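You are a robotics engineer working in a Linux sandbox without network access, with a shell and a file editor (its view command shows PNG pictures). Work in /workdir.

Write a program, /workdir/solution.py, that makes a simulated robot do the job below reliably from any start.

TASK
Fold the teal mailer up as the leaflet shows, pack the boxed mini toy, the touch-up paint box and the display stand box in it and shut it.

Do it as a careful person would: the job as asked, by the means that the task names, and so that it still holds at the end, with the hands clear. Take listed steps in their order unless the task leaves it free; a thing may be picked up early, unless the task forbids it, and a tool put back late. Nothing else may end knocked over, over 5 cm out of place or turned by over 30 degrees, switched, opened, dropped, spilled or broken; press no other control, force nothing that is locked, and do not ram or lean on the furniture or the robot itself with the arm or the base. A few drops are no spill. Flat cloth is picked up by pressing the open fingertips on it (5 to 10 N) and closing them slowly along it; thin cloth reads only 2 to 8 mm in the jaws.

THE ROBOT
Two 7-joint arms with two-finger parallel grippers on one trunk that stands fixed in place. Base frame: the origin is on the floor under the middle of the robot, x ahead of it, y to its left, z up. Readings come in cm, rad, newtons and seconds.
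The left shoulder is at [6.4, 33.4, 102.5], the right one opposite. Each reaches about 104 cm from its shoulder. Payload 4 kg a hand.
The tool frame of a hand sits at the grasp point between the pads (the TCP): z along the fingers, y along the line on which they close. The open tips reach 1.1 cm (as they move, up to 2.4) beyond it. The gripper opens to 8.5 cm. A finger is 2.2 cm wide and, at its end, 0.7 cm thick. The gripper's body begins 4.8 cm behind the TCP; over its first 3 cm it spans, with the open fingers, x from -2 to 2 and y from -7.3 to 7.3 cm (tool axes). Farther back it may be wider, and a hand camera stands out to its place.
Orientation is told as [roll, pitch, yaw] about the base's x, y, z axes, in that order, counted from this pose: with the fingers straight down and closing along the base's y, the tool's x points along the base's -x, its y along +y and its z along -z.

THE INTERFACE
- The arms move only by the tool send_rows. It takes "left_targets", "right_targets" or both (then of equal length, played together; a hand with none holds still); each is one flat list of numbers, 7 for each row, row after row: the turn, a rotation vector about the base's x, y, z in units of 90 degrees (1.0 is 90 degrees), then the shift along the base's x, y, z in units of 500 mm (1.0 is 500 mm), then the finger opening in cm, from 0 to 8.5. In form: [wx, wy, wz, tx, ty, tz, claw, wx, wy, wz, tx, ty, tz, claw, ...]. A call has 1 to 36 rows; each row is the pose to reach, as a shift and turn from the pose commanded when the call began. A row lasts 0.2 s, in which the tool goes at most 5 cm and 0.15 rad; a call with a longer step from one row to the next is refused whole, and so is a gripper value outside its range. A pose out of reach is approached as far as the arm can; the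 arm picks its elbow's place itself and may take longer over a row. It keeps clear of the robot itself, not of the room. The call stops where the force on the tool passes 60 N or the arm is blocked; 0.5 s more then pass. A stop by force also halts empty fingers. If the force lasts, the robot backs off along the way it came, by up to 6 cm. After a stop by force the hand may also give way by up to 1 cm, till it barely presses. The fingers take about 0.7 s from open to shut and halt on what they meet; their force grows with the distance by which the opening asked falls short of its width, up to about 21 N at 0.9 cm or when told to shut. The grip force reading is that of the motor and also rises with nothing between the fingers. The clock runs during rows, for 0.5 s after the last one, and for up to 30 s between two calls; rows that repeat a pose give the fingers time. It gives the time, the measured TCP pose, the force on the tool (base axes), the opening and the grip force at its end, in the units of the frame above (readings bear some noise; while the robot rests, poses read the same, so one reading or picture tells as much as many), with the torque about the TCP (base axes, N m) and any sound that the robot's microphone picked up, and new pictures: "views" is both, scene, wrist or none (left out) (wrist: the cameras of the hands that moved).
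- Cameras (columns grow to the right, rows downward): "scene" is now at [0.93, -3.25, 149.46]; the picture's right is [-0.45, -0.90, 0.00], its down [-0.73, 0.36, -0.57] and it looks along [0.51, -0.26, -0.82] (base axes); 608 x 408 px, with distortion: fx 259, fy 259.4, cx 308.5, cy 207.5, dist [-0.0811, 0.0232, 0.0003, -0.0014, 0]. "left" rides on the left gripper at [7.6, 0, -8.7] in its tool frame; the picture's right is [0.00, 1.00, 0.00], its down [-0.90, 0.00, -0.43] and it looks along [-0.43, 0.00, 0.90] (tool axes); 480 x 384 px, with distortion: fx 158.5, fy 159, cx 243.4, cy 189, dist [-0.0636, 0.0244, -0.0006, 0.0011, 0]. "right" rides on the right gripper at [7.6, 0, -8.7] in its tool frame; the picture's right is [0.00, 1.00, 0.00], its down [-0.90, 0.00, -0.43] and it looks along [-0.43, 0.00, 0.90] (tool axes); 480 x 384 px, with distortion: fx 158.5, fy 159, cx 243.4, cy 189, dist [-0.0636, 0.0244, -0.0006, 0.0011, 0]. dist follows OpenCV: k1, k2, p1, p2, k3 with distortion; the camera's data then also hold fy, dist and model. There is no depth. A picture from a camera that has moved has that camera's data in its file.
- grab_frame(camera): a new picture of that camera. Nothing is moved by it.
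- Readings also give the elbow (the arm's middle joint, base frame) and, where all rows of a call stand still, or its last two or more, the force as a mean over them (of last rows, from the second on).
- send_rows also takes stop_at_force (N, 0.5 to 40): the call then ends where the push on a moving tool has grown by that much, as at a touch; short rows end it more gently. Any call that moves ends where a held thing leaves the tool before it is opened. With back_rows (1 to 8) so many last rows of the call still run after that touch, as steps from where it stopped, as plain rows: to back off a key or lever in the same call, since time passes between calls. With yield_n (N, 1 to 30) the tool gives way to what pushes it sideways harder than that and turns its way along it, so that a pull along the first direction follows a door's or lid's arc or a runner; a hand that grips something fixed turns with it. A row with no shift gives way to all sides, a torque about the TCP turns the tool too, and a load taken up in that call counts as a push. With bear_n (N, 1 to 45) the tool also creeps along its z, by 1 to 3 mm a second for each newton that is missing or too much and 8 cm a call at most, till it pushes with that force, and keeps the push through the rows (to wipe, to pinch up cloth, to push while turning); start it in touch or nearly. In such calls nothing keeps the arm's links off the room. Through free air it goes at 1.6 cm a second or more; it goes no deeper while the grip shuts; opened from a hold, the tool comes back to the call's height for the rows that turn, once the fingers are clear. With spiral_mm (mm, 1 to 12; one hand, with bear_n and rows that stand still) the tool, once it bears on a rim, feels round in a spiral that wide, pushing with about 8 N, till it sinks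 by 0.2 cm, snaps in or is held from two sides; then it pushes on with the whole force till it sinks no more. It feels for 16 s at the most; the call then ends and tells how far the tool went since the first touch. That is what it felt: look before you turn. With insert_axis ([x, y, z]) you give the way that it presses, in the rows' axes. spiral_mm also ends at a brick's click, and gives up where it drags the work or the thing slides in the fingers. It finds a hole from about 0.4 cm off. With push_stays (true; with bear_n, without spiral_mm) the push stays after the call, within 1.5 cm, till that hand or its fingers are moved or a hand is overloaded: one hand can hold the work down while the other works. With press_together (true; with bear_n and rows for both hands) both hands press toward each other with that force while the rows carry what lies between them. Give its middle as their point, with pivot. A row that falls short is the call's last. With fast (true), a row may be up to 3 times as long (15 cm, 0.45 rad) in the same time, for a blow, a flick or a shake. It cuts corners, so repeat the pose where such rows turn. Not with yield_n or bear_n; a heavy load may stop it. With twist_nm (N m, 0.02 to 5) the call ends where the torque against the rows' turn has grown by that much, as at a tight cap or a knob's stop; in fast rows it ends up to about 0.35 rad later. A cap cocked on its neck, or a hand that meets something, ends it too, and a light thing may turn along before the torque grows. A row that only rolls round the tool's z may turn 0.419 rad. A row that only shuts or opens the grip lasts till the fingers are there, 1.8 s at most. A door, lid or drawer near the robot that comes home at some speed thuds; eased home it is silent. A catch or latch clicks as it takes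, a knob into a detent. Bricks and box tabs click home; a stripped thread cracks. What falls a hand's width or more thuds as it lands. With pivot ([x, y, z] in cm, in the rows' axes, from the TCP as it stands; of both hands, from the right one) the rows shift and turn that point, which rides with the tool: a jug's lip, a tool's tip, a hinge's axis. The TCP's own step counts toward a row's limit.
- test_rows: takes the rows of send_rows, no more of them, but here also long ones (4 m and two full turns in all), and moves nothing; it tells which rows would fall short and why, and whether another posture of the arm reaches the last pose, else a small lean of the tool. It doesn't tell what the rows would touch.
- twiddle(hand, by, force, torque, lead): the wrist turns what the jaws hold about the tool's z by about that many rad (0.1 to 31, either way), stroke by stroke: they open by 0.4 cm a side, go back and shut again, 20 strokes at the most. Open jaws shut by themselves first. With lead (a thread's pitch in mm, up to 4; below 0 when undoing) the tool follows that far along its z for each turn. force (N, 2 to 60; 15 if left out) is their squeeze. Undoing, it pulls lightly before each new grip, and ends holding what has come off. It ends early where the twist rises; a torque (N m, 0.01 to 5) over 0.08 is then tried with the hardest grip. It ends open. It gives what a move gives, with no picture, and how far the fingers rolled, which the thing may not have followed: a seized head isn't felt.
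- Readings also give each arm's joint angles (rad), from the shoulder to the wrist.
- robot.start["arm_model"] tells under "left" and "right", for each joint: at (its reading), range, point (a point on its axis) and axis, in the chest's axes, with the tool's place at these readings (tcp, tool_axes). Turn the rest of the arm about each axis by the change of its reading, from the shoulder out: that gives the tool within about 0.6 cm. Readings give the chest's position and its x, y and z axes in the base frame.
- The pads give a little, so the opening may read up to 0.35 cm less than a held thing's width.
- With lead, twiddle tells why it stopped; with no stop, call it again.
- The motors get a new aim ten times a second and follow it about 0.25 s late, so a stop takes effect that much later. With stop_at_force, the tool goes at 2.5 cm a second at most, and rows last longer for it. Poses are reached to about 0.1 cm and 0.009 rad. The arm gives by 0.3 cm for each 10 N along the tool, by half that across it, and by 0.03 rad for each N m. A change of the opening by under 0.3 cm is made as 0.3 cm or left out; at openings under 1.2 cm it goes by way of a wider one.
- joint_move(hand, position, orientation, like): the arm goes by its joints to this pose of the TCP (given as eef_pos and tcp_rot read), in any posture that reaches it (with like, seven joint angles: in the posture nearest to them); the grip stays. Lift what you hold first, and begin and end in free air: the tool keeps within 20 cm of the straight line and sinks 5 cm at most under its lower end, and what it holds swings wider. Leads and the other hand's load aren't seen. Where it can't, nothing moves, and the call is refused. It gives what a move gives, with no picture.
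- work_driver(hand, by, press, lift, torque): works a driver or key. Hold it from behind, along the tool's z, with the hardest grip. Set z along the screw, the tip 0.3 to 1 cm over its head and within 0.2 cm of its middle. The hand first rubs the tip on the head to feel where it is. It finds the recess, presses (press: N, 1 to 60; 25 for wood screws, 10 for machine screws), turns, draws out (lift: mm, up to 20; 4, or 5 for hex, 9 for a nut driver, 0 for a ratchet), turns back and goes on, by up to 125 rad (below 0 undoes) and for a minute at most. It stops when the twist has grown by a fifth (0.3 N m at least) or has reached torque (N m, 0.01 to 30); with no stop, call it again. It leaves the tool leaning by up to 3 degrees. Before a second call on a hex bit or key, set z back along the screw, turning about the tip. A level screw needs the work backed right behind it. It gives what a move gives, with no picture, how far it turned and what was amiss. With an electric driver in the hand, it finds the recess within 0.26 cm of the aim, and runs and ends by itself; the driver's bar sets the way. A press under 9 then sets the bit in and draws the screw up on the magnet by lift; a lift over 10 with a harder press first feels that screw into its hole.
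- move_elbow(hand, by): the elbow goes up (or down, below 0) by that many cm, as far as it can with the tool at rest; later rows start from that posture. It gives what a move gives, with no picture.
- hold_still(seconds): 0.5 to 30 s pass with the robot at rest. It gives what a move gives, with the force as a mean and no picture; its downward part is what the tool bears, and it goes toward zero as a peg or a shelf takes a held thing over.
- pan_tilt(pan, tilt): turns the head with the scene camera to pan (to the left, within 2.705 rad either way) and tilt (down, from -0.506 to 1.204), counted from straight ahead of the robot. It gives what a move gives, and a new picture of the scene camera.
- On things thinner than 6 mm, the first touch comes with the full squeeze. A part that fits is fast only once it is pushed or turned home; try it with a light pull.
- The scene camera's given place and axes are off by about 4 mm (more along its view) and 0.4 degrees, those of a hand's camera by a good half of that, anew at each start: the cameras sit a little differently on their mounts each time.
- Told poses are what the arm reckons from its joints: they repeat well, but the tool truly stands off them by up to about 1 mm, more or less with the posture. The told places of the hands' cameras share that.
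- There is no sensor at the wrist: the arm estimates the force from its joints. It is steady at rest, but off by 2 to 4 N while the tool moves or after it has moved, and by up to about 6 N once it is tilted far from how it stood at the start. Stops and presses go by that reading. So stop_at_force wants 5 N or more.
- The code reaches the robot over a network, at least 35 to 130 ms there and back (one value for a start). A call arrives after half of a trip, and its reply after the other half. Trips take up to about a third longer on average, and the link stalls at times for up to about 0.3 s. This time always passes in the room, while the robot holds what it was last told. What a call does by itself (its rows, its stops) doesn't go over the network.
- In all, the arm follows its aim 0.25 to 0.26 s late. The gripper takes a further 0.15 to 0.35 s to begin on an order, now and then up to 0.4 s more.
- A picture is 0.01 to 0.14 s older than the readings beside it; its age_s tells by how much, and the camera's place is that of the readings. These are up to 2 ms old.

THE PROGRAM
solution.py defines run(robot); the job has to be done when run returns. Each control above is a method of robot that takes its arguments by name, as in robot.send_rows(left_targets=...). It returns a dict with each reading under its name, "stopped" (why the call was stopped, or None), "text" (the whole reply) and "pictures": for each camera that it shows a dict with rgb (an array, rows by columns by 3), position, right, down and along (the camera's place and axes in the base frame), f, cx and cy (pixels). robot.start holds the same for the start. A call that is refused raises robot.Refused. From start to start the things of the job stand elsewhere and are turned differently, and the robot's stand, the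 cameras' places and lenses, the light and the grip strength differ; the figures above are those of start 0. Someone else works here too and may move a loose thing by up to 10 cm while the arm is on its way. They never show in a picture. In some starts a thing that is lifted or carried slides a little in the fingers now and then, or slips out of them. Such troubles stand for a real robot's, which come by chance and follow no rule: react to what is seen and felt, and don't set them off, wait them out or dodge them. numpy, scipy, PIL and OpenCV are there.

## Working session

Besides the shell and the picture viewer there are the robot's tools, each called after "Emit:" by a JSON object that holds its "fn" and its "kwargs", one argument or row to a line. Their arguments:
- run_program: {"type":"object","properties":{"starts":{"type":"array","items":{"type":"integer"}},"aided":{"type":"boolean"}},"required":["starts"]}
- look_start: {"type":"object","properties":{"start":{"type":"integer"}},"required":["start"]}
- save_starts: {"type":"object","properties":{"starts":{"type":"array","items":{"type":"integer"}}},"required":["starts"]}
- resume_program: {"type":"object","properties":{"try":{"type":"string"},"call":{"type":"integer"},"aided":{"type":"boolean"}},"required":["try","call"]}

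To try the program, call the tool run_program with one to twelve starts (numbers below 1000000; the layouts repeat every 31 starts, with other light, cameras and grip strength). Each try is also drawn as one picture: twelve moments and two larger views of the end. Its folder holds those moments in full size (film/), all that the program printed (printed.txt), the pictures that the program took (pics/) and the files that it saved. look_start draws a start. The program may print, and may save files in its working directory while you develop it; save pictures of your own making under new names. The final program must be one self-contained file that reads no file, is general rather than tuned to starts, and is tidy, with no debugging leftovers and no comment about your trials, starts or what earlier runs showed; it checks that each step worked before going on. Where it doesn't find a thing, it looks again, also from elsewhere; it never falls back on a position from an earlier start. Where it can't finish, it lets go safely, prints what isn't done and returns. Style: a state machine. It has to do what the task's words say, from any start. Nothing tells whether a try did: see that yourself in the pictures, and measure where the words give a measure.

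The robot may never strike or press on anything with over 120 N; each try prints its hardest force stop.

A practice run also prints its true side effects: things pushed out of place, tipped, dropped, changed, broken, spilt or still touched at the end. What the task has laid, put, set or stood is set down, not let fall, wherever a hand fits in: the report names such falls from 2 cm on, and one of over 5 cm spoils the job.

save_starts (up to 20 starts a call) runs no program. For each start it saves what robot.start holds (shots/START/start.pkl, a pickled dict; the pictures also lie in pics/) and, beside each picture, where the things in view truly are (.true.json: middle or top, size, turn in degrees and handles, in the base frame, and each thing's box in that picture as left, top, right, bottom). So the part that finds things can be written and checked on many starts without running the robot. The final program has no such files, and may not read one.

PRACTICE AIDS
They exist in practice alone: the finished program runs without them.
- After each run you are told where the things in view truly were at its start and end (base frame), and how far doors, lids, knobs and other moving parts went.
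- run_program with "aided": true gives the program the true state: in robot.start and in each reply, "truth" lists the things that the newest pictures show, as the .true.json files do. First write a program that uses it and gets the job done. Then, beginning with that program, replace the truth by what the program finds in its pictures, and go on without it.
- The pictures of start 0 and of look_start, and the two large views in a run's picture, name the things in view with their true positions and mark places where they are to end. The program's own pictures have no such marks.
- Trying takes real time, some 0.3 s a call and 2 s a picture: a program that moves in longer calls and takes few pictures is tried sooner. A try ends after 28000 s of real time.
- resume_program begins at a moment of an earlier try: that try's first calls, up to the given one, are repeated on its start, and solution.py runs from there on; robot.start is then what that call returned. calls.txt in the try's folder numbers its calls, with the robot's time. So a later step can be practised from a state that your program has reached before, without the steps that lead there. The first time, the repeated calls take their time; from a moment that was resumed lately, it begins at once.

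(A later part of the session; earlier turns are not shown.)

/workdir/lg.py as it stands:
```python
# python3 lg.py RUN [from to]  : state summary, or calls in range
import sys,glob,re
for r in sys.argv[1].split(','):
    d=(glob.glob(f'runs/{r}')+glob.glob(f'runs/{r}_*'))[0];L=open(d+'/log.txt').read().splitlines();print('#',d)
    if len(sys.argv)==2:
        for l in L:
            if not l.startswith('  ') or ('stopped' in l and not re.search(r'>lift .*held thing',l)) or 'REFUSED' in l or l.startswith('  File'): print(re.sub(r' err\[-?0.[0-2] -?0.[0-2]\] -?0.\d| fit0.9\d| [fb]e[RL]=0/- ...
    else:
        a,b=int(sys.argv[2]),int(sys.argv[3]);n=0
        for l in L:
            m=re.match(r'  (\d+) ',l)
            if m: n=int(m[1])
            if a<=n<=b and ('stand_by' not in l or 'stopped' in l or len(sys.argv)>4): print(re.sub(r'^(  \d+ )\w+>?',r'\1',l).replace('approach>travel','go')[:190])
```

Emit:
{"fn": "run_program", "kwargs": {
  "starts": [0,5,12,13,11,20,22,23,24,25],
  "aided": true
}}

```text
start 0: the program ran to its end; ended at 1023 s after 429 calls; force stops 0; side effects: none; picture: runs/057_start0/film.png
truly, at the start (base frame, cm): teal mailer middle [60.0, -27.0, 74.1], turned -29.0 degrees; boxed mini toy middle [52.9, 3.1, 75.3], turned 132.0 degrees; teal mailer inside top [60.2, -26.7, 74.3], turned -29.0 degrees; touch-up paint box middle [85.6, -38.0, 74.9], turned -147.0 degrees; display stand box middle [96.9, -29.0, 74.8], turned -135.0 degrees; teal mailer front wall middle [55.4, -35.1, 74.1], turned to 0.0 degrees (shut 90.0, open 0.0); teal mailer left front ear middle [45.3, -29.2, 74.1], turned to -0.0 degrees (shut 90.0, open 0.0); teal mailer right front ear middle [65.7, -40.8, 74.1], turned to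 -0.0 degrees (shut 90.0, open 0.0); teal mailer left inner wall middle [43.1, -17.5, 74.1], turned to 0.0 degrees (shut 90.0, open 0.0); teal mailer left wall top middle [46.1, -19.2, 74.1], turned to 0.0 degrees (shut 90.0, open 0.0); teal mailer left back ear middle [54.3, -13.3, 74.1], turned to 0.0 degrees (shut 90.0, open 0.0); teal mailer left lid wing middle [59.9, -5.7, 74.1], turned to 0.0 degrees (shut 90.0, open 0.0); teal mailer left outer wall middle [49.1, -20.9, 74.1], turned to 0.0 degrees (shut 90.0, open 0.0); teal mailer right outer wall middle [70.9, -33.2, 74.1], turned to 0.0 degrees (shut 90.0, open 0.0); teal mailer right wall top middle [73.9, -34.9, 74.1], turned to 0.0 degrees (shut 90.0, open 0.0); teal mailer right inner wall middle [76.9, -36.6, 74.1], turned to 0.0 degrees (shut 90.0, open 0.0)
truly, at the end (base frame, cm): teal mailer left wall top middle [50.7, -7.9, 80.4], turned to 93.9 degrees (shut 90.0, open 0.0); teal mailer right wall top middle [55.5, -25.3, 80.4], turned to 93.6 degrees (shut 90.0, open 0.0); teal mailer left outer wall middle [50.6, -7.6, 77.3], turned to 89.6 degrees (shut 90.0, open 0.0); teal mailer left lid wing middle [50.9, -8.7, 77.9], turned to 88.4 degrees (shut 90.0, open 0.0); teal mailer left inner wall middle [50.8, -8.3, 77.3], turned to 86.0 degrees (shut 90.0, open 0.0); teal mailer right outer wall middle [55.6, -25.6, 77.3], turned to 89.6 degrees (shut 90.0, open 0.0); teal mailer right lid wing middle [55.3, -24.6, 77.9], turned to 89.0 degrees (shut 90.0, open 0.0); teal mailer right inner wall middle [55.4, -25.0, 77.3], turned to 85.8 degrees (shut 90.0, open 0.0); teal mailer front wall middle [47.1, -18.3, 77.3], turned to 89.2 degrees (shut 90.0, open 0.0); teal mailer lid middle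 [53.1, -16.6, 80.2], turned to 90.9 degrees (shut 90.0, open 0.0); teal mailer back wall middle [59.0, -15.0, 77.3], turned to 91.2 degrees (shut 90.0, open 0.0); mailer leaflet middle [85.9, 7.9, 88.2], turned -46.0 degrees; light switch rocker middle [87.2, 16.5, 119.3], turned to 7.0 degrees (shut -7.0, open 7.0)
truly, parts that move: teal mailer front wall turns from 90 (shut) to 0 (open) degrees: 0 at the start, 0 to 143.1 on the way, 89.2 at the end; teal mailer left front ear turns from 90 (shut) to 0 (open) degrees: -0 at the start, -18.7 to 147.6 on the way, 89.5 at the end; teal mailer right front ear turns from 90 (shut) to 0 (open) degrees: -0 at the start, -18.7 to 149.4 on the way, 89.6 at the end; teal mailer left inner wall turns from 90 (shut) to 0 (open) degrees: 0 at the start, 0 to 109.7 on the way, 86 at the end; teal mailer left wall top turns from 90 (shut) to 0 (open) degrees: 0 at the start, -0.2 to 94.1 on the way, 93.9 at the end; teal mailer left back ear turns from 90 (shut) to 0 (open) degrees: 0 at the start, -50.3 to 141.2 on the way, 89.5 at the end; teal mailer left lid wing turns from 90 (shut) to 0 (open) degrees: 0 at the start, 0 to 143 on the way, 88.4 at the end; teal mailer left outer wall turns from 90 (shut) to 0 (open) degrees: 0 at the start, 0 to 90.5 on the way, 89.6 at the end
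clear the way: the display stand box is not where it seemed to be
The mailer is folded, packed and shut.

start 5: the program ran to its end; ended at 959 s after 384 calls; force stops 0; side effects: none; picture: runs/057_start5/film.png
truly, at the start (base frame, cm): teal mailer middle [57.5, -13.7, 74.1], turned -84.0 degrees; boxed mini toy middle [67.0, 12.6, 75.3], turned -14.0 degrees; teal mailer inside top [57.9, -13.7, 74.3], turned -84.0 degrees; touch-up paint box middle [86.7, -25.9, 74.9], turned -122.0 degrees; display stand box middle [96.4, -22.0, 74.8], turned 49.0 degrees; teal mailer right inner wall middle [59.6, -33.0, 74.1], turned to 0.0 degrees (shut 90.0, open 0.0); teal mailer right wall top middle [59.3, -29.6, 74.1], turned to 0.0 degrees (shut 90.0, open 0.0); teal mailer right front ear middle [49.7, -26.4, 74.1], turned to -0.0 degrees (shut 90.0, open 0.0); teal mailer right outer wall middle [58.9, -26.2, 74.1], turned to 0.0 degrees (shut 90.0, open 0.0); teal mailer left inner wall middle [55.4, 5.6, 74.1], turned to 0.0 degrees (shut 90.0, open 0.0); teal mailer left front ear middle [47.2, -3.0, 74.1], turned to -0.0 degrees (shut 90.0, open 0.0); teal mailer left wall top middle [55.8, 2.2, 74.1], turned to 0.0 degrees (shut 90.0, open 0.0); teal mailer right back ear middle [67.9, -24.4, 74.1], turned to 0.0 degrees (shut 90.0, open 0.0); teal mailer left outer wall middle [56.2, -1.3, 74.1], turned to 0.0 degrees (shut 90.0, open 0.0); teal mailer front wall middle [48.3, -14.7, 74.1], turned to 0.0 degrees (shut 90.0, open 0.0); teal mailer left back ear middle [65.4, -1.1, 74.1], turned to 0.0 degrees (shut 90.0, open 0.0)
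truly, at the end (base frame, cm): teal mailer middle [54.1, -11.5, 74.1], turned -71.0 degrees; boxed mini toy middle [67.0, 12.6, 75.3], turned -14.0 degrees; teal mailer inside top [54.5, -11.4, 74.3], turned -71.0 degrees; touch-up paint box middle [86.7, -25.9, 74.9], turned -122.0 degrees; display stand box middle [96.4, -22.0, 74.8], turned 49.0 degrees; teal mailer left lid wing middle [56.9, 0.6, 86.5], turned to 9.4 degrees (shut 90.0, open 0.0); teal mailer left inner wall middle [48.0, 6.7, 75.5], turned to 0.1 degrees (shut 90.0, open 0.0); teal mailer left back ear middle [54.6, -1.5, 77.3], turned to 83.3 degrees (shut 90.0, open 0.0); teal mailer right front ear middle [53.5, -21.0, 77.4], turned to 93.1 degrees (shut 90.0, open 0.0); teal mailer left wall top middle [49.0, 3.6, 74.3], turned to 21.0 degrees (shut 90.0, open 0.0); teal mailer tuck flap middle [61.1, -9.1, 95.2], turned to -0.0 degrees (shut 90.0, open 0.0); teal mailer left outer wall middle [50.1, 0.4, 74.2], turned to 0.1 degrees (shut 90.0, open 0.0); teal mailer lid middle [60.7, -9.3, 86.4], turned to 0.6 degrees (shut 90.0, open 0.0); teal mailer left front ear middle [44.3, -2.4, 77.2], turned to 0.2 degrees (shut 90.0, open 0.0); teal mailer right inner wall middle [60.4, -29.9, 74.4], turned to 1.0 degrees (shut 90.0, open 0.0); teal mailer right lid wing middle [64.1, -19.2, 86.5], turned to 0.5 degrees (shut 90.0, open 0.0)
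truly, parts that move: teal mailer right inner wall turns from 90 (shut) to 0 (open) degrees: 0 at the start, 0 to 1.1 on the way, 1 at the end; teal mailer right wall top turns from 90 (shut) to 0 (open) degrees: 0 at the start, -0.4 to 1.4 on the way, 1.2 at the end; teal mailer right front ear turns from 90 (shut) to 0 (open) degrees: -0 at the start, -21.6 to 159.1 on the way, 93.1 at the end; teal mailer right outer wall turns from 90 (shut) to 0 (open) degrees: 0 at the start, -0.2 to 4.4 on the way, 0.7 at the end; teal mailer left inner wall turns from 90 (shut) to 0 (open) degrees: 0 at the start, -0.3 to 13.6 on the way, 0.1 at the end; teal mailer left front ear turns from 90 (shut) to 0 (open) degrees: -0 at the start, -21.6 to 1.6 on the way, 0.2 at the end; teal mailer left wall top turns from 90 (shut) to 0 (open) degrees: 0 at the start, -0.3 to 40.2 on the way, 21 at the end; teal mailer right back ear turns from 90 (shut) to 0 (open) degrees: 0 at the start, -53.7 to 142.4 on the way, 82.4 at the end
clear the way: the display stand box is not where it seemed to be
ears: a hand fell short of its goal
side walls: stopped in row 6 (left hand): the arm was blocked (upper arm on something outside); the commanded pose is now the measured one
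Not done: side walls, pack, lid place, wings, flap, shut

start 12: the program ran to its end; ended at 942 s after 384 calls; force stops 0; side effects: none; picture: runs/057_start12/film.png
truly, at the start (base frame, cm): teal mailer middle [36.9, -50.2, 74.1], turned -80.0 degrees; boxed mini toy middle [63.0, -27.8, 75.3], turned 145.0 degrees; teal mailer inside top [37.3, -50.1, 74.3], turned -80.0 degrees; touch-up paint box middle [57.3, -70.9, 74.9], turned 117.0 degrees; display stand box middle [72.3, -71.9, 74.8], turned 162.0 degrees; teal mailer front wall middle [27.8, -51.9, 74.1], turned to 0.0 degrees (shut 90.0, open 0.0); teal mailer left outer wall middle [34.7, -37.9, 74.1], turned to 0.0 degrees (shut 90.0, open 0.0); teal mailer back wall middle [46.1, -48.5, 74.1], turned to -0.0 degrees (shut 90.0, open 0.0); teal mailer left front ear middle [25.8, -40.3, 74.1], turned to -0.0 degrees (shut 90.0, open 0.0); teal mailer left wall top middle [34.0, -34.5, 74.1], turned to 0.0 degrees (shut 90.0, open 0.0); teal mailer left back ear middle [43.8, -37.0, 74.1], turned to 0.0 degrees (shut 90.0, open 0.0); teal mailer right outer wall middle [39.2, -62.5, 74.1], turned to 0.0 degrees (shut 90.0, open 0.0); teal mailer right front ear middle [30.0, -63.4, 74.1], turned to -0.0 degrees (shut 90.0, open 0.0); teal mailer left inner wall middle [33.4, -31.1, 74.1], turned to 0.0 degrees (shut 90.0, open 0.0); teal mailer right back ear middle [48.1, -60.1, 74.1], turned to 0.0 degrees (shut 90.0, open 0.0); teal mailer right wall top middle [39.8, -65.9, 74.1], turned to 0.0 degrees (shut 90.0, open 0.0)
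truly, at the end (base frame, cm): teal mailer left wall top middle [48.2, -33.1, 80.4], turned to 91.3 degrees (shut 90.0, open 0.0); teal mailer left outer wall middle [48.2, -32.8, 77.3], turned to 89.6 degrees (shut 90.0, open 0.0); teal mailer left lid wing middle [48.0, -33.9, 78.0], turned to 89.0 degrees (shut 90.0, open 0.0); teal mailer left inner wall middle [48.1, -33.5, 77.3], turned to 88.1 degrees (shut 90.0, open 0.0); teal mailer right wall top middle [46.0, -51.0, 80.4], turned to 94.6 degrees (shut 90.0, open 0.0); teal mailer right lid wing middle [46.1, -50.3, 78.0], turned to 89.0 degrees (shut 90.0, open 0.0); teal mailer right outer wall middle [46.0, -51.4, 77.3], turned to 89.6 degrees (shut 90.0, open 0.0); teal mailer right inner wall middle [46.1, -50.7, 77.3], turned to 84.7 degrees (shut 90.0, open 0.0); teal mailer front wall middle [40.9, -41.4, 77.3], turned to 89.1 degrees (shut 90.0, open 0.0); teal mailer tuck flap middle [41.2, -41.4, 77.4], turned to 89.6 degrees (shut 90.0, open 0.0); teal mailer lid middle [47.1, -42.1, 80.3], turned to 90.1 degrees (shut 90.0, open 0.0); teal mailer back wall middle [53.1, -42.8, 77.3], turned to 91.2 degrees (shut 90.0, open 0.0); mailer leaflet middle [81.1, -45.6, 88.2], turned -90.0 degrees
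truly, parts that move: teal mailer front wall turns from 90 (shut) to 0 (open) degrees: 0 at the start, 0 to 135.7 on the way, 89.1 at the end; teal mailer left outer wall turns from 90 (shut) to 0 (open) degrees: 0 at the start, 0 to 90.4 on the way, 89.6 at the end; teal mailer back wall turns from 90 (shut) to 0 (open) degrees: -0 at the start, -0 to 150.8 on the way, 91.2 at the end; teal mailer left front ear turns from 90 (shut) to 0 (open) degrees: -0 at the start, -2.5 to 146.7 on the way, 89.5 at the end; teal mailer left wall top turns from 90 (shut) to 0 (open) degrees: 0 at the start, -0.2 to 91.3 on the way, 91.3 at the end; teal mailer left back ear turns from 90 (shut) to 0 (open) degrees: 0 at the start, -38.4 to 141.9 on the way, 89.5 at the end; teal mailer right outer wall turns from 90 (shut) to 0 (open) degrees: 0 at the start, 0 to 90 on the way, 89.6 at the end; teal mailer right front ear turns from 90 (shut) to 0 (open) degrees: -0 at the start, -2.5 to 145.7 on the way, 89.5 at the end
The mailer is folded, packed and shut.

start 13: the program ran to its end; ended at 625 s after 272 calls; force stops 0; side effects: none; picture: runs/057_start13/film.png
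truly, at the start (base frame, cm): teal mailer middle [56.8, -7.8, 74.1], turned -44.0 degrees; boxed mini toy middle [53.8, 30.2, 75.3], turned -170.0 degrees; teal mailer inside top [57.0, -7.5, 74.3], turned -44.0 degrees; touch-up paint box middle [80.0, -8.4, 74.9], turned -113.0 degrees; display stand box middle [91.9, -12.6, 74.8], turned 61.0 degrees; teal mailer left lid wing middle [62.0, 12.9, 74.1], turned to 0.0 degrees (shut 90.0, open 0.0); teal mailer left back ear middle [54.6, 6.9, 74.1], turned to 0.0 degrees (shut 90.0, open 0.0); teal mailer left inner wall middle [42.8, 5.6, 74.1], turned to 0.0 degrees (shut 90.0, open 0.0); teal mailer left wall top middle [45.2, 3.3, 74.1], turned to 0.0 degrees (shut 90.0, open 0.0); teal mailer left outer wall middle [47.7, 0.8, 74.1], turned to 0.0 degrees (shut 90.0, open 0.0); teal mailer front wall middle [50.3, -14.5, 74.1], turned to 0.0 degrees (shut 90.0, open 0.0); mailer leaflet middle [80.9, 27.5, 88.2], turned -46.0 degrees; teal mailer lid middle [69.5, 5.5, 74.1], turned to -0.0 degrees (shut 90.0, open 0.0); teal mailer left front ear middle [41.9, -6.3, 74.1], turned to -0.0 degrees (shut 90.0, open 0.0); teal mailer back wall middle [63.2, -1.1, 74.1], turned to -0.0 degrees (shut 90.0, open 0.0); teal mailer tuck flap middle [75.6, 11.8, 74.1], turned to -0.0 degrees (shut 90.0, open 0.0)
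truly, at the end (base frame, cm): teal mailer middle [31.4, -13.7, 11.0], turned -29.0 degrees; boxed mini toy middle [53.8, 30.2, 75.3], turned -170.0 degrees; teal mailer inside top [31.3, -14.1, 11.2], turned -29.0 degrees; touch-up paint box middle [81.0, -13.6, 74.9], turned -75.0 degrees; display stand box middle [72.4, -5.1, 74.8], turned -177.0 degrees; mailer leaflet middle [81.6, 27.6, 88.2], turned -45.0 degrees; light switch rocker middle [83.7, 34.2, 119.3], turned to 7.0 degrees (shut -7.0, open 7.0); door lever middle [53.8, 69.5, 102.1], turned to -0.0 degrees (shut 0.0, open 40.0)
truly, parts that move: teal mailer left lid wing turns from 90 (shut) to 0 (open) degrees: 0 at the start, 0 to 4.9 on the way, 1.2 at the end; teal mailer left back ear turns from 90 (shut) to 0 (open) degrees: 0 at the start, -49.8 to 142.4 on the way, 89.5 at the end; teal mailer left inner wall turns from 90 (shut) to 0 (open) degrees: 0 at the start, 0 to 109 on the way, 86.4 at the end; teal mailer left wall top turns from 90 (shut) to 0 (open) degrees: 0 at the start, -0.3 to 94.1 on the way, 92.9 at the end; teal mailer left outer wall turns from 90 (shut) to 0 (open) degrees: 0 at the start, 0 to 90.4 on the way, 89.6 at the end; teal mailer front wall turns from 90 (shut) to 0 (open) degrees: 0 at the start, 0 to 144.5 on the way, 90 at the end; teal mailer lid turns from 90 (shut) to 0 (open) degrees: -0 at the start, -2.4 to 4 on the way, -2.4 at the end; teal mailer left front ear turns from 90 (shut) to 0 (open) degrees: -0 at the start, -22.5 to 148.4 on the way, 89.5 at the end
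pack: the mailer does not look as it should
recovering: a hand fell short of its goal
pack: a hand fell short of its goal
recovering: a hand fell short of its goal
pack: a hand fell short of its goal
recovering: a hand fell short of its goal
pack: a hand fell short of its goal
recovering: a hand fell short of its goal
pack: a hand fell short of its goal
recovering: a hand fell short of its goal
pack: a hand fell short of its goal
recovering: a hand fell short of its goal
pack: a hand fell short of its goal
recovering: a hand fell short of its goal
pack: a hand fell short of its goal
recovering: a hand fell short of its goal
pack: a hand fell short of its goal
recovering: a hand fell short of its goal
pack: a hand fell short of its goal
recovering: a hand fell short of its goal
pack: a hand fell short of its goal
recovering: a hand fell short of its goal
pack: a hand fell short of its goal
recovering: a hand fell short of its goal
pack: a hand fell short of its goal
recovering: a hand fell short of its goal
pack: a hand fell short of its goal
recovering: a hand fell short of its goal
Not done: pack, lid place, wings, flap, shut

start 11: the program ran to its end; ended at 400 s after 170 calls; force stops 0; side effects: none; picture: runs/057_start11/film.png
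truly, at the start (base frame, cm): teal mailer middle [44.8, -46.8, 74.1], turned -102.0 degrees; boxed mini toy middle [63.2, -27.3, 75.3], turned -119.0 degrees; teal mailer inside top [45.2, -46.9, 74.3], turned -102.0 degrees; touch-up paint box middle [55.1, -70.1, 74.9], turned -132.0 degrees; display stand box middle [78.4, -65.7, 74.8], turned -155.0 degrees; teal mailer right outer wall middle [42.3, -59.0, 74.1], turned to 0.0 degrees (shut 90.0, open 0.0); teal mailer right wall top middle [41.6, -62.4, 74.1], turned to 0.0 degrees (shut 90.0, open 0.0); teal mailer right inner wall middle [40.9, -65.8, 74.1], turned to 0.0 degrees (shut 90.0, open 0.0); teal mailer right back ear middle [51.4, -60.1, 74.1], turned to 0.0 degrees (shut 90.0, open 0.0); teal mailer right front ear middle [33.4, -56.4, 74.1], turned to -0.0 degrees (shut 90.0, open 0.0); teal mailer back wall middle [53.9, -48.6, 74.1], turned to -0.0 degrees (shut 90.0, open 0.0); teal mailer right lid wing middle [60.8, -60.8, 74.1], turned to 0.0 degrees (shut 90.0, open 0.0); teal mailer front wall middle [35.7, -44.9, 74.1], turned to 0.0 degrees (shut 90.0, open 0.0); teal mailer lid middle [62.8, -50.5, 74.1], turned to -0.0 degrees (shut 90.0, open 0.0); teal mailer left inner wall middle [48.7, -27.8, 74.1], turned to 0.0 degrees (shut 90.0, open 0.0); teal mailer left back ear middle [56.1, -37.1, 74.1], turned to 0.0 degrees (shut 90.0, open 0.0)
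truly, at the end (base frame, cm): teal mailer middle [35.8, -38.4, 74.2], turned -108.0 degrees; boxed mini toy middle [65.5, -18.7, 75.3], turned -111.0 degrees; teal mailer inside top [36.2, -38.5, 74.3], turned -108.0 degrees; touch-up paint box middle [55.1, -70.1, 74.9], turned -132.0 degrees; display stand box middle [71.7, -66.8, 74.8], turned 118.0 degrees; teal mailer left inner wall middle [42.0, -20.0, 74.2], turned to -0.0 degrees (shut 90.0, open 0.0); teal mailer left wall top middle [40.9, -23.2, 74.2], turned to 0.0 degrees (shut 90.0, open 0.0); teal mailer left outer wall middle [39.8, -26.5, 74.2], turned to -0.0 degrees (shut 90.0, open 0.0); teal mailer left back ear middle [48.2, -30.1, 74.2], turned to 0.0 degrees (shut 90.0, open 0.0); teal mailer left front ear middle [30.8, -24.4, 74.2], turned to 0.0 degrees (shut 90.0, open 0.0); teal mailer left lid wing middle [56.8, -34.2, 74.2], turned to 0.1 degrees (shut 90.0, open 0.0); teal mailer right outer wall middle [31.9, -50.3, 74.2], turned to 0.0 degrees (shut 90.0, open 0.0); teal mailer right wall top middle [30.8, -53.6, 74.2], turned to 0.0 degrees (shut 90.0, open 0.0); teal mailer right inner wall middle [29.7, -56.8, 74.2], turned to -0.0 degrees (shut 90.0, open 0.0); teal mailer back wall middle [44.7, -41.3, 74.2], turned to -0.0 degrees (shut 90.0, open 0.0); teal mailer right front ear middle [23.4, -46.7, 74.2], turned to 0.0 degrees (shut 90.0, open 0.0)
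truly, parts that move: teal mailer right outer wall turns from 90 (shut) to 0 (open) degrees: 0 at the start, 0 to 0 on the way, 0 at the end; teal mailer right wall top turns from 90 (shut) to 0 (open) degrees: 0 at the start, 0 to 0 on the way, 0 at the end; teal mailer right inner wall turns from 90 (shut) to 0 (open) degrees: 0 at the start, 0 to 0 on the way, -0 at the end; teal mailer right back ear turns from 90 (shut) to 0 (open) degrees: 0 at the start, 0 to 0.1 on the way, 0 at the end; teal mailer right front ear turns from 90 (shut) to 0 (open) degrees: -0 at the start, -0 to -0 on the way, 0 at the end; teal mailer back wall turns from 90 (shut) to 0 (open) degrees: -0 at the start, -0 to -0 on the way, -0 at the end; teal mailer right lid wing turns from 90 (shut) to 0 (open) degrees: 0 at the start, 0 to 0.2 on the way, 0.2 at the end; teal mailer front wall turns from 90 (shut) to 0 (open) degrees: 0 at the start, 0 to 0 on the way, 0 at the end
back crease: a hand fell short of its goal
recovering: a hand fell short of its goal
back crease: a hand fell short of its goal
recovering: a hand fell short of its goal
back crease: a hand fell short of its goal
recovering: a hand fell short of its goal
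back crease: a hand fell short of its goal
back crease: a hand fell short of its goal
Not done: back crease, front wall, work place, back wall, ears, side walls, pack, lid place, wings, flap, shut

start 20: the program ran to its end; ended at 831 s after 353 calls; force stops 0; side effects: none; picture: runs/057_start20/film.png
truly, at the start (base frame, cm): teal mailer middle [54.6, 9.4, 74.1], turned -81.0 degrees; boxed mini toy middle [79.7, 30.5, 75.3], turned 159.0 degrees; teal mailer inside top [55.0, 9.4, 74.3], turned -81.0 degrees; touch-up paint box middle [82.1, -14.7, 74.9], turned -124.0 degrees; display stand box middle [66.9, -25.7, 74.8], turned 48.0 degrees; teal mailer left inner wall middle [51.5, 28.5, 74.1], turned to 0.0 degrees (shut 90.0, open 0.0); teal mailer left wall top middle [52.1, 25.2, 74.1], turned to 0.0 degrees (shut 90.0, open 0.0); teal mailer left outer wall middle [52.6, 21.7, 74.1], turned to 0.0 degrees (shut 90.0, open 0.0); teal mailer left back ear middle [61.8, 22.4, 74.1], turned to 0.0 degrees (shut 90.0, open 0.0); teal mailer right inner wall middle [57.7, -9.8, 74.1], turned to 0.0 degrees (shut 90.0, open 0.0); teal mailer left front ear middle [43.7, 19.5, 74.1], turned to -0.0 degrees (shut 90.0, open 0.0); teal mailer left lid wing middle [71.2, 22.7, 74.1], turned to 0.0 degrees (shut 90.0, open 0.0); teal mailer right wall top middle [57.1, -6.4, 74.1], turned to 0.0 degrees (shut 90.0, open 0.0); teal mailer right front ear middle [47.4, -3.7, 74.1], turned to -0.0 degrees (shut 90.0, open 0.0); teal mailer back wall middle [63.8, 10.8, 74.1], turned to -0.0 degrees (shut 90.0, open 0.0); teal mailer right outer wall middle [56.6, -3.0, 74.1], turned to 0.0 degrees (shut 90.0, open 0.0)
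truly, at the end (base frame, cm): teal mailer left wall top middle [52.3, 10.1, 80.4], turned to 93.6 degrees (shut 90.0, open 0.0); teal mailer right wall top middle [56.6, -7.4, 80.4], turned to 94.2 degrees (shut 90.0, open 0.0); teal mailer left outer wall middle [52.2, 10.4, 77.3], turned to 89.6 degrees (shut 90.0, open 0.0); teal mailer left lid wing middle [52.5, 9.4, 78.0], turned to 89.0 degrees (shut 90.0, open 0.0); teal mailer left inner wall middle [52.4, 9.7, 77.3], turned to 85.7 degrees (shut 90.0, open 0.0); teal mailer right outer wall middle [56.7, -7.7, 77.3], turned to 89.6 degrees (shut 90.0, open 0.0); teal mailer right lid wing middle [56.4, -6.7, 78.0], turned to 88.6 degrees (shut 90.0, open 0.0); teal mailer right inner wall middle [56.5, -7.1, 77.3], turned to 85.5 degrees (shut 90.0, open 0.0); teal mailer lid middle [54.5, 1.4, 80.4], turned to 89.6 degrees (shut 90.0, open 0.0); teal mailer tuck flap middle [48.7, 0.0, 77.5], turned to 90.0 degrees (shut 90.0, open 0.0); teal mailer front wall middle [48.4, -0.1, 77.3], turned to 89.1 degrees (shut 90.0, open 0.0); teal mailer back wall middle [60.4, 2.8, 77.3], turned to 91.2 degrees (shut 90.0, open 0.0)
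truly, parts that move: teal mailer left inner wall turns from 90 (shut) to 0 (open) degrees: 0 at the start, 0 to 108.9 on the way, 85.7 at the end; teal mailer left wall top turns from 90 (shut) to 0 (open) degrees: 0 at the start, -0.3 to 95 on the way, 93.6 at the end; teal mailer left outer wall turns from 90 (shut) to 0 (open) degrees: 0 at the start, 0 to 90.1 on the way, 89.6 at the end; teal mailer left back ear turns from 90 (shut) to 0 (open) degrees: 0 at the start, -63.2 to 141.6 on the way, 89.5 at the end; teal mailer right inner wall turns from 90 (shut) to 0 (open) degrees: 0 at the start, 0 to 101.2 on the way, 85.5 at the end; teal mailer left front ear turns from 90 (shut) to 0 (open) degrees: -0 at the start, -16.4 to 149 on the way, 89.5 at the end; teal mailer left lid wing turns from 90 (shut) to 0 (open) degrees: 0 at the start, 0 to 141.4 on the way, 89 at the end; teal mailer right wall top turns from 90 (shut) to 0 (open) degrees: 0 at the start, -0.4 to 97.3 on the way, 94.2 at the end
clear the way: the display stand box is gone
back crease: a hand fell short of its goal
The mailer is folded, packed and shut.

start 22: the program ran to its end; ended at 987 s after 427 calls; force stops 0; side effects: none; picture: runs/057_start22/film.png
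truly, at the start (base frame, cm): teal mailer middle [51.9, 4.5, 74.1], turned -50.0 degrees; boxed mini toy middle [51.0, 27.9, 75.3], turned -168.0 degrees; teal mailer inside top [52.2, 4.7, 74.3], turned -50.0 degrees; touch-up paint box middle [74.3, -0.5, 74.9], turned -52.0 degrees; display stand box middle [79.8, -7.3, 74.8], turned 90.0 degrees; teal mailer right front ear middle [52.5, -10.4, 74.1], turned to -0.0 degrees (shut 90.0, open 0.0); teal mailer left back ear middle [51.4, 19.4, 74.1], turned to 0.0 degrees (shut 90.0, open 0.0); teal mailer left wall top middle [41.6, 16.7, 74.1], turned to 0.0 degrees (shut 90.0, open 0.0); teal mailer left lid wing middle [59.3, 24.5, 74.1], turned to 0.0 degrees (shut 90.0, open 0.0); teal mailer left outer wall middle [43.9, 14.0, 74.1], turned to 0.0 degrees (shut 90.0, open 0.0); teal mailer left inner wall middle [39.4, 19.3, 74.1], turned to 0.0 degrees (shut 90.0, open 0.0); teal mailer right inner wall middle [64.5, -10.3, 74.1], turned to 0.0 degrees (shut 90.0, open 0.0); teal mailer right wall top middle [62.3, -7.7, 74.1], turned to 0.0 degrees (shut 90.0, open 0.0); teal mailer right outer wall middle [60.0, -5.1, 74.1], turned to 0.0 degrees (shut 90.0, open 0.0); teal mailer back wall middle [59.0, 10.5, 74.1], turned to -0.0 degrees (shut 90.0, open 0.0); teal mailer front wall middle [44.9, -1.5, 74.1], turned to 0.0 degrees (shut 90.0, open 0.0)
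truly, at the end (base frame, cm): teal mailer left wall top middle [53.3, 12.4, 80.5], turned to 88.2 degrees (shut 90.0, open 0.0); teal mailer right wall top middle [56.6, -5.4, 80.4], turned to 94.1 degrees (shut 90.0, open 0.0); teal mailer left outer wall middle [53.3, 12.7, 77.3], turned to 89.6 degrees (shut 90.0, open 0.0); teal mailer left lid wing middle [53.5, 11.6, 78.0], turned to 89.0 degrees (shut 90.0, open 0.0); teal mailer right outer wall middle [56.7, -5.7, 77.3], turned to 89.6 degrees (shut 90.0, open 0.0); teal mailer left inner wall middle [53.4, 12.0, 77.4], turned to 91.2 degrees (shut 90.0, open 0.0); teal mailer right lid wing middle [56.4, -4.6, 78.0], turned to 88.5 degrees (shut 90.0, open 0.0); teal mailer right inner wall middle [56.5, -5.0, 77.3], turned to 85.7 degrees (shut 90.0, open 0.0); teal mailer lid middle [55.0, 3.5, 80.3], turned to 90.1 degrees (shut 90.0, open 0.0); teal mailer tuck flap middle [49.2, 2.4, 77.4], turned to 89.5 degrees (shut 90.0, open 0.0); teal mailer front wall middle [48.9, 2.4, 77.3], turned to 89.1 degrees (shut 90.0, open 0.0); teal mailer back wall middle [60.9, 4.6, 77.3], turned to 91.2 degrees (shut 90.0, open 0.0); mailer leaflet middle [82.5, 32.1, 88.2], turned -45.0 degrees
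truly, parts that move: teal mailer right front ear turns from 90 (shut) to 0 (open) degrees: -0 at the start, -24.4 to 151.8 on the way, 89.5 at the end; teal mailer left back ear turns from 90 (shut) to 0 (open) degrees: 0 at the start, -50.6 to 141.7 on the way, 89.5 at the end; teal mailer left wall top turns from 90 (shut) to 0 (open) degrees: 0 at the start, -0.3 to 88.3 on the way, 88.2 at the end; teal mailer left lid wing turns from 90 (shut) to 0 (open) degrees: 0 at the start, 0 to 142.7 on the way, 89 at the end; teal mailer left outer wall turns from 90 (shut) to 0 (open) degrees: 0 at the start, 0 to 90.2 on the way, 89.6 at the end; teal mailer left inner wall turns from 90 (shut) to 0 (open) degrees: 0 at the start, 0 to 108.5 on the way, 91.2 at the end; teal mailer right inner wall turns from 90 (shut) to 0 (open) degrees: 0 at the start, 0 to 108.2 on the way, 85.7 at the end; teal mailer right wall top turns from 90 (shut) to 0 (open) degrees: 0 at the start, -0.3 to 94.9 on the way, 94.1 at the end
back wall: a hand fell short of its goal
pack: the display stand box is gone
The mailer is folded, packed and shut.

start 23: the program ran to its end; ended at 1086 s after 453 calls; force stops 0; side effects: none; picture: runs/057_start23/film.png
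truly, at the start (base frame, cm): teal mailer middle [53.5, -14.4, 74.1], turned -63.0 degrees; boxed mini toy middle [57.9, 12.9, 75.3], turned -42.0 degrees; teal mailer inside top [53.8, -14.2, 74.3], turned -63.0 degrees; touch-up paint box middle [87.9, -13.9, 74.9], turned 137.0 degrees; display stand box middle [76.4, -29.6, 74.8], turned 115.0 degrees; teal mailer right front ear middle [50.6, -29.0, 74.1], turned to -0.0 degrees (shut 90.0, open 0.0); teal mailer right wall top middle [60.7, -28.6, 74.1], turned to 0.0 degrees (shut 90.0, open 0.0); teal mailer right inner wall middle [62.2, -31.7, 74.1], turned to 0.0 degrees (shut 90.0, open 0.0); teal mailer right outer wall middle [59.1, -25.5, 74.1], turned to 0.0 degrees (shut 90.0, open 0.0); teal mailer left inner wall middle [44.7, 3.0, 74.1], turned to 0.0 degrees (shut 90.0, open 0.0); teal mailer left wall top middle [46.2, -0.1, 74.1], turned to 0.0 degrees (shut 90.0, open 0.0); teal mailer left outer wall middle [47.8, -3.2, 74.1], turned to 0.0 degrees (shut 90.0, open 0.0); teal mailer front wall middle [45.2, -18.5, 74.1], turned to 0.0 degrees (shut 90.0, open 0.0); teal mailer left back ear middle [56.3, 0.3, 74.1], turned to 0.0 degrees (shut 90.0, open 0.0); teal mailer right back ear middle [67.0, -20.7, 74.1], turned to 0.0 degrees (shut 90.0, open 0.0); teal mailer left front ear middle [40.0, -8.0, 74.1], turned to -0.0 degrees (shut 90.0, open 0.0)
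truly, at the end (base frame, cm): teal mailer left wall top middle [49.5, -2.4, 80.4], turned to 94.1 degrees (shut 90.0, open 0.0); teal mailer right wall top middle [53.9, -19.9, 80.4], turned to 93.6 degrees (shut 90.0, open 0.0); teal mailer left outer wall middle [49.4, -2.1, 77.3], turned to 89.6 degrees (shut 90.0, open 0.0); teal mailer left lid wing middle [49.7, -3.1, 77.9], turned to 88.3 degrees (shut 90.0, open 0.0); teal mailer left inner wall middle [49.6, -2.7, 77.3], turned to 86.0 degrees (shut 90.0, open 0.0); teal mailer right outer wall middle [54.0, -20.2, 77.3], turned to 89.6 degrees (shut 90.0, open 0.0); teal mailer right lid wing middle [53.7, -19.1, 77.9], turned to 89.0 degrees (shut 90.0, open 0.0); teal mailer right inner wall middle [53.8, -19.5, 77.3], turned to 85.7 degrees (shut 90.0, open 0.0); teal mailer front wall middle [45.7, -12.6, 77.3], turned to 89.2 degrees (shut 90.0, open 0.0); teal mailer tuck flap middle [46.0, -12.6, 77.3], turned to 89.0 degrees (shut 90.0, open 0.0); teal mailer lid middle [51.7, -11.1, 80.3], turned to 90.6 degrees (shut 90.0, open 0.0); teal mailer back wall middle [57.6, -9.6, 77.3], turned to 91.2 degrees (shut 90.0, open 0.0); mailer leaflet middle [85.1, 16.2, 88.2], turned -43.0 degrees; light switch rocker middle [87.2, 23.6, 119.3], turned to 7.0 degrees (shut -7.0, open 7.0)
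truly, parts that move: teal mailer right front ear turns from 90 (shut) to 0 (open) degrees: -0 at the start, -12.6 to 146.3 on the way, 89.5 at the end; teal mailer right wall top turns from 90 (shut) to 0 (open) degrees: 0 at the start, -0.3 to 97.9 on the way, 93.6 at the end; teal mailer right inner wall turns from 90 (shut) to 0 (open) degrees: 0 at the start, 0 to 108.7 on the way, 85.7 at the end; teal mailer right outer wall turns from 90 (shut) to 0 (open) degrees: 0 at the start, -0.3 to 90 on the way, 89.6 at the end; teal mailer left inner wall turns from 90 (shut) to 0 (open) degrees: 0 at the start, 0 to 109.1 on the way, 86 at the end; teal mailer left wall top turns from 90 (shut) to 0 (open) degrees: 0 at the start, -0.3 to 97.6 on the way, 94.1 at the end; teal mailer left outer wall turns from 90 (shut) to 0 (open) degrees: 0 at the start, 0 to 90.4 on the way, 89.6 at the end; teal mailer front wall turns from 90 (shut) to 0 (open) degrees: 0 at the start, 0 to 140.9 on the way, 89.2 at the end
clear the way: the touch-up paint box is not where it seemed to be
clear the way: the touch-up paint box is not where it seemed to be
pack: the boxed mini toy is not where it seemed to be
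pack: the boxed mini toy is not where it seemed to be
The mailer is folded, packed and shut.

start 24: the program ran to its end; ended at 1051 s after 436 calls; force stops 0; side effects: none; picture: runs/057_start24/film.png
truly, at the start (base frame, cm): teal mailer middle [57.7, -19.0, 74.1], turned -34.0 degrees; boxed mini toy middle [62.4, 15.5, 75.3], turned 155.0 degrees; teal mailer inside top [57.9, -18.7, 74.3], turned -34.0 degrees; touch-up paint box middle [90.5, -18.1, 74.9], turned 37.0 degrees; display stand box middle [92.1, -32.5, 74.8], turned 112.0 degrees; teal mailer left lid wing middle [59.1, 2.3, 74.1], turned to 0.0 degrees (shut 90.0, open 0.0); teal mailer front wall middle [52.5, -26.7, 74.1], turned to 0.0 degrees (shut 90.0, open 0.0); teal mailer left front ear middle [42.8, -20.2, 74.1], turned to -0.0 degrees (shut 90.0, open 0.0); teal mailer left back ear middle [53.0, -4.9, 74.1], turned to 0.0 degrees (shut 90.0, open 0.0); teal mailer left outer wall middle [47.3, -12.1, 74.1], turned to 0.0 degrees (shut 90.0, open 0.0); teal mailer right front ear middle [62.4, -33.2, 74.1], turned to -0.0 degrees (shut 90.0, open 0.0); teal mailer left wall top middle [44.4, -10.2, 74.1], turned to 0.0 degrees (shut 90.0, open 0.0); teal mailer tuck flap middle [72.7, 3.7, 74.1], turned to -0.0 degrees (shut 90.0, open 0.0); teal mailer lid middle [67.9, -3.7, 74.1], turned to -0.0 degrees (shut 90.0, open 0.0); teal mailer left inner wall middle [41.5, -8.3, 74.1], turned to 0.0 degrees (shut 90.0, open 0.0); teal mailer right outer wall middle [68.1, -25.9, 74.1], turned to 0.0 degrees (shut 90.0, open 0.0)
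truly, at the end (base frame, cm): teal mailer left wall top middle [50.8, -1.4, 80.4], turned to 94.1 degrees (shut 90.0, open 0.0); teal mailer right wall top middle [55.8, -18.8, 80.4], turned to 93.6 degrees (shut 90.0, open 0.0); teal mailer left outer wall middle [50.7, -1.1, 77.3], turned to 89.6 degrees (shut 90.0, open 0.0); teal mailer left lid wing middle [51.0, -2.2, 77.9], turned to 88.6 degrees (shut 90.0, open 0.0); teal mailer left inner wall middle [50.9, -1.8, 77.3], turned to 85.6 degrees (shut 90.0, open 0.0); teal mailer right outer wall middle [55.9, -19.1, 77.3], turned to 89.6 degrees (shut 90.0, open 0.0); teal mailer right lid wing middle [55.6, -18.0, 77.9], turned to 89.0 degrees (shut 90.0, open 0.0); teal mailer right inner wall middle [55.7, -18.4, 77.3], turned to 85.8 degrees (shut 90.0, open 0.0); teal mailer front wall middle [47.4, -11.8, 77.3], turned to 89.2 degrees (shut 90.0, open 0.0); teal mailer tuck flap middle [47.7, -11.7, 77.3], turned to 89.2 degrees (shut 90.0, open 0.0); teal mailer lid middle [53.3, -10.1, 80.3], turned to 90.5 degrees (shut 90.0, open 0.0); teal mailer back wall middle [59.2, -8.4, 77.3], turned to 91.2 degrees (shut 90.0, open 0.0); mailer leaflet middle [88.9, 12.2, 88.2], turned -45.0 degrees; door lever middle [60.9, 55.4, 102.1], turned to -0.0 degrees (shut 0.0, open 40.0)
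truly, parts that move: teal mailer left lid wing turns from 90 (shut) to 0 (open) degrees: 0 at the start, 0 to 144.3 on the way, 88.6 at the end; teal mailer front wall turns from 90 (shut) to 0 (open) degrees: 0 at the start, 0 to 144.8 on the way, 89.2 at the end; teal mailer left front ear turns from 90 (shut) to 0 (open) degrees: -0 at the start, -23.3 to 149.5 on the way, 89.5 at the end; teal mailer left back ear turns from 90 (shut) to 0 (open) degrees: 0 at the start, -53.3 to 142.8 on the way, 89.5 at the end; teal mailer left outer wall turns from 90 (shut) to 0 (open) degrees: 0 at the start, 0 to 90.4 on the way, 89.6 at the end; teal mailer right front ear turns from 90 (shut) to 0 (open) degrees: -0 at the start, -23.3 to 150.8 on the way, 89.5 at the end; teal mailer left wall top turns from 90 (shut) to 0 (open) degrees: 0 at the start, -0.3 to 96.9 on the way, 94.1 at the end; teal mailer tuck flap turns from 90 (shut) to 0 (open) degrees: -0 at the start, -0 to 110.2 on the way, 89.2 at the end
The mailer is folded, packed and shut.

start 25: the program ran to its end; ended at 938 s after 407 calls; force stops 0; side effects: none; picture: runs/057_start25/film.png
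truly, at the start (base frame, cm): teal mailer middle [56.3, -13.0, 74.1], turned -40.0 degrees; boxed mini toy middle [58.5, 27.8, 75.3], turned 58.0 degrees; teal mailer inside top [56.6, -12.7, 74.3], turned -40.0 degrees; touch-up paint box middle [87.6, -15.2, 74.9], turned 39.0 degrees; display stand box middle [86.2, -6.5, 74.8], turned 138.0 degrees; teal mailer front wall middle [50.3, -20.1, 74.1], turned to 0.0 degrees (shut 90.0, open 0.0); teal mailer right front ear middle [59.4, -27.6, 74.1], turned to -0.0 degrees (shut 90.0, open 0.0); teal mailer left inner wall middle [41.5, -0.5, 74.1], turned to 0.0 degrees (shut 90.0, open 0.0); teal mailer left back ear middle [53.3, 1.6, 74.1], turned to 0.0 degrees (shut 90.0, open 0.0); teal mailer left wall top middle [44.1, -2.7, 74.1], turned to 0.0 degrees (shut 90.0, open 0.0); teal mailer left front ear middle [41.4, -12.4, 74.1], turned to -0.0 degrees (shut 90.0, open 0.0); teal mailer left outer wall middle [46.8, -4.9, 74.1], turned to 0.0 degrees (shut 90.0, open 0.0); teal mailer left lid wing middle [60.2, 8.0, 74.1], turned to 0.0 degrees (shut 90.0, open 0.0); teal mailer right outer wall middle [65.9, -21.1, 74.1], turned to 0.0 degrees (shut 90.0, open 0.0); teal mailer right wall top middle [68.5, -23.3, 74.1], turned to 0.0 degrees (shut 90.0, open 0.0); teal mailer right inner wall middle [71.2, -25.5, 74.1], turned to 0.0 degrees (shut 90.0, open 0.0)
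truly, at the end (base frame, cm): teal mailer left wall top middle [50.7, 3.4, 80.4], turned to 94.1 degrees (shut 90.0, open 0.0); teal mailer right wall top middle [55.0, -14.1, 80.4], turned to 93.6 degrees (shut 90.0, open 0.0); teal mailer left outer wall middle [50.6, 3.7, 77.3], turned to 89.6 degrees (shut 90.0, open 0.0); teal mailer left lid wing middle [50.9, 2.6, 77.9], turned to 88.9 degrees (shut 90.0, open 0.0); teal mailer left inner wall middle [50.8, 3.0, 77.3], turned to 85.4 degrees (shut 90.0, open 0.0); teal mailer right outer wall middle [55.1, -14.5, 77.3], turned to 89.6 degrees (shut 90.0, open 0.0); teal mailer right lid wing middle [54.8, -13.4, 77.9], turned to 89.0 degrees (shut 90.0, open 0.0); teal mailer right inner wall middle [54.9, -13.8, 77.3], turned to 85.8 degrees (shut 90.0, open 0.0); teal mailer front wall middle [46.8, -6.8, 77.3], turned to 89.2 degrees (shut 90.0, open 0.0); teal mailer tuck flap middle [47.1, -6.8, 77.3], turned to 89.0 degrees (shut 90.0, open 0.0); teal mailer lid middle [52.9, -5.4, 80.3], turned to 90.6 degrees (shut 90.0, open 0.0); teal mailer back wall middle [58.8, -3.9, 77.3], turned to 91.2 degrees (shut 90.0, open 0.0); mailer leaflet middle [86.0, 21.5, 88.2], turned -45.0 degrees
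truly, parts that move: teal mailer front wall turns from 90 (shut) to 0 (open) degrees: 0 at the start, 0 to 144.3 on the way, 89.2 at the end; teal mailer right front ear turns from 90 (shut) to 0 (open) degrees: -0 at the start, -22 to 150.5 on the way, 89.5 at the end; teal mailer left inner wall turns from 90 (shut) to 0 (open) degrees: 0 at the start, 0 to 102.4 on the way, 85.4 at the end; teal mailer left back ear turns from 90 (shut) to 0 (open) degrees: 0 at the start, -53.7 to 142.9 on the way, 89.5 at the end; teal mailer left wall top turns from 90 (shut) to 0 (open) degrees: 0 at the start, -0.3 to 97.3 on the way, 94.1 at the end; teal mailer left front ear turns from 90 (shut) to 0 (open) degrees: -0 at the start, -22 to 148.2 on the way, 89.5 at the end; teal mailer left outer wall turns from 90 (shut) to 0 (open) degrees: 0 at the start, 0 to 90.4 on the way, 89.6 at the end; teal mailer left lid wing turns from 90 (shut) to 0 (open) degrees: 0 at the start, 0 to 143.3 on the way, 88.9 at the end
pack: the touch-up paint box is not where it seemed to be
The mailer is folded, packed and shut.
```

```bash
cd /workdir; python3 lg.py 057_start13 | head -24; python3 lg.py 057_start5; python3 lg.py 057_start11
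```

```text
# runs/057_start13
== survey 0-8 M(56.7 -7.8 -44) mini[-0.2 -0.2]1 paint[-0.0 0.1]-1 stand[0.1 0.1]-1
== clear the way 8-27 M(56.7 -7.7 -44) mini[-0.2 -0.2]-1 stand[0.1 0.2]-4 paint[0.2 -0.1]-2
== overhang 27-38 M(53.8 -11.2 -40)
== back crease 38-55 M(53.5 -11.1 -40) back=30/30
== front wall 55-69 M(53.6 -11.1 -40) front=88/85 back=29/30
== work place 69-82 M(54.7 -4.5 -75) front=87/85 back=29/29
== back wall 82-97 M(54.5 -4.6 -74) front=83/82 back=91/89
== ears 97-116 M(54.7 -4.5 -73) front=77/75 back=81/80 feR=99/86 beR=89/82
== ears 116-135 M(54.7 -4.5 -73) front=79 back=80/79 feR=99/86 feL=87/86 beL=91/82
== side walls 135-174 M(54.8 -4.4 -73) err[-0.0 0.3] -0.3 feR=99/86 wR=-4/0 wL=3/1
== side walls 174-202 M(54.7 -4.2 -72) wR=3/0 wL=1/1
== pack 202-219 M(54.7 -4.2 -72) err[-1.9 25.1] -44.1 tilt130 flap=0/-25 wR=3/0 wL=0/1 mini[-0.4 -0.2]-1 paint[0.1 0.1]-1 stand[0.1 -0.0]0
!! pack 233 Trouble('the mailer does not look as it should')
== pack 219-233 M(93.7 21.6 28) err[71.6 1.3] 56.5 tilt130 fit0.52 wR=3 wL=0 mini[-0.4 -0.2]-1 paint[0.1 0.1]-1 stand[0.1 -0.0]0
!! pack 247 Trouble('a hand fell short of its goal')
== pack 246-247 M(95.7 50.3 41) err[90.5 6.6] 69.7 tilt130 fit0.21 wR=3 wL=0 mini[-0.4 -0.2]-1 paint[0.1 0.1]-1 stand[0.1 -0.0]0
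!! pack 249 Trouble('a hand fell short of its goal')
== pack 248-249 M(95.7 50.3 41) err[90.5 6.6] 69.7 tilt130 fit0.21 wR=3 wL=0 mini[-0.4 -0.2]-1 paint[0.1 0.1]-1 stand[0.1 -0.0]0
!! pack 251 Trouble('a hand fell short of its goal')
== pack 250-251 M(95.7 50.3 41) err[90.5 6.6] 69.7 tilt130 fit0.21 wR=3 wL=0 mini[-0.4 -0.2]-1 paint[0.1 0.1]-1 stand[0.1 -0.0]0
!! pack 253 Trouble('a hand fell short of its goal')
== pack 252-253 M(95.7 50.3 41) err[90.5 6.6] 69.7 tilt130 fit0.21 wR=3 wL=0 mini[-0.4 -0.2]-1 paint[0.1 0.1]-1 stand[0.1 -0.0]0
!! pack 255 Trouble('a hand fell short of its goal')
# runs/057_start5
== survey 0-9 M(57.6 -13.6 -84) mini[0.1 0.1]-4 paint[0.2 0.0]1 stand[-0.5 0.2]-27
!! clear the way 11 Trouble('the display stand box is not where it seemed to be')
== clear the way 9-11 M(57.6 -13.6 -84) mini[0.1 0.1]-4 paint[0.2 0.0]1 stand[-0.1 -0.2]-0
== overhang 18-29 M(45.7 -20.9 -89)
== back crease 29-46 M(45.5 -21.2 -88) back=29/30
== front wall 46-60 M(45.4 -21.3 -88) front=86/85 back=29/29
== work place 60-73 M(53.9 -11.0 -78) front=87/85 back=29/29
== back wall 73-88 M(53.7 -11.1 -78) front=81 back=91/90
== ears 88-107 M(54.7 -10.6 -74) front=73/70 back=84/83 feR=102/93 beR=85/83
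  112 ears>stroke>approach>travel l10 p[-20.7 5.6 16.6] F[1 -1 -1] w0.00 stopped in row 2 (right hand): the held thing left the tool
!! ears 121 Trouble('a hand fell short of its goal')
== ears 107-121 M(54.7 -10.6 -74) err[-0.8 -3.4] 11.8 front=73/85 back=84 feL=85/2 beL=85/83
== side walls 132-178 M(54.1 -11.1 -74) front=88/85 back=88/86 beL=93/83 oL=6/0 tL=6/20 iL=-1/-0 wL=0/9
== side walls 178-213 M(54.1 -11.1 -73) front=88/85 back=87/86 beL=93/83 oL=-0/-0 tL=10/20 iL=11/-0 wL=0/9
== side walls 213-246 M(54.1 -11.1 -73) front=88/85 back=88/87 beL=93/83 oL=-1/0 tL=11/21 iL=13/-0 wL=0/9
== side walls 246-280 M(54.2 -11.1 -72) front=88/85 back=87/86 beL=93/83 oL=-3/0 tL=12/21 iL=16/-0 wL=0/9
== side walls 280-313 M(54.1 -11.1 -72) front=88/85 back=88/88 beL=93/83 oL=-3/0 tL=8/21 iL=23/0 wL=0/9
   REFUSED side_walls>roll>approach>travel>make_way>unwind it found no way there; nothing moved
  337 side_walls>roll l11 p[-18.1 0.2 7.5] F[-3 1 -2] w0.00 stopped in row 6 (left hand): the arm was blocked (upper arm on something outside)
!! side walls 337 Trouble('stopped in row 6 (left hand): the arm was blocked (upper arm on something outside)
== side walls 313-337 M(54.1 -11.1 -72) err[-0.3 0.1] -1.0 front=88/90 back=90/87 beL=93/83 oL=-3/0 tL=8/21 iL=23/0 wL=0/9
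== side walls 349-383 M(54.1 -11.2 -71) err[-0.3 0.1] -0.3 front=88/85 back=87/86 beL=93/83 oL=-4/0 tL=3/21 iL=31/0 wL=0/9
real 1692 s
# runs/057_start11
== survey 0-9 M(44.8 -46.8 -101) mini[-0.2 -0.2]0 paint[0.3 -0.3]-2 stand[0.1 -0.2]-5
== clear the way 9-30 M(44.8 -46.8 -101) paint[0.3 -0.3]-2 stand[0.1 -0.2]-5 mini[0.1 -0.1]-2
== clear the way 30-51 M(44.8 -46.8 -101) paint[0.3 -0.3]-2 stand[0.1 -0.3]-6 mini[0.1 -0.2]-3
== clear the way 51-72 M(44.8 -46.8 -101) paint[0.4 -0.5]-2 mini[0.0 -0.2]-3 stand[0.1 -0.1]7
== overhang 72-84 M(38.9 -32.9 -107)
== overhang 84-95 M(37.0 -37.9 -107)
!! back crease 100 Trouble('a hand fell short of its goal')
== back crease 95-100 M(37.0 -37.9 -107) back=0/-0
   REFUSED recover>look>stand_by>travel>make_way>unwind it found no way there; nothing moved
!! back crease 114 Trouble('a hand fell short of its goal')
== back crease 108-114 M(36.8 -37.9 -107) back=-0/-0
!! back crease 127 Trouble('a hand fell short of its goal')
== back crease 122-127 M(36.7 -37.9 -107) back=-0/-0
!! back crease 140 Trouble('a hand fell short of its goal')
== back crease 135-140 M(36.5 -37.8 -107) err[0.3 -0.0] -0.2 back=0/-0
!! back crease 157 Trouble('a hand fell short of its goal')
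== back crease 152-157 M(36.2 -38.1 -108) back=-0/-0
real 551 s
```

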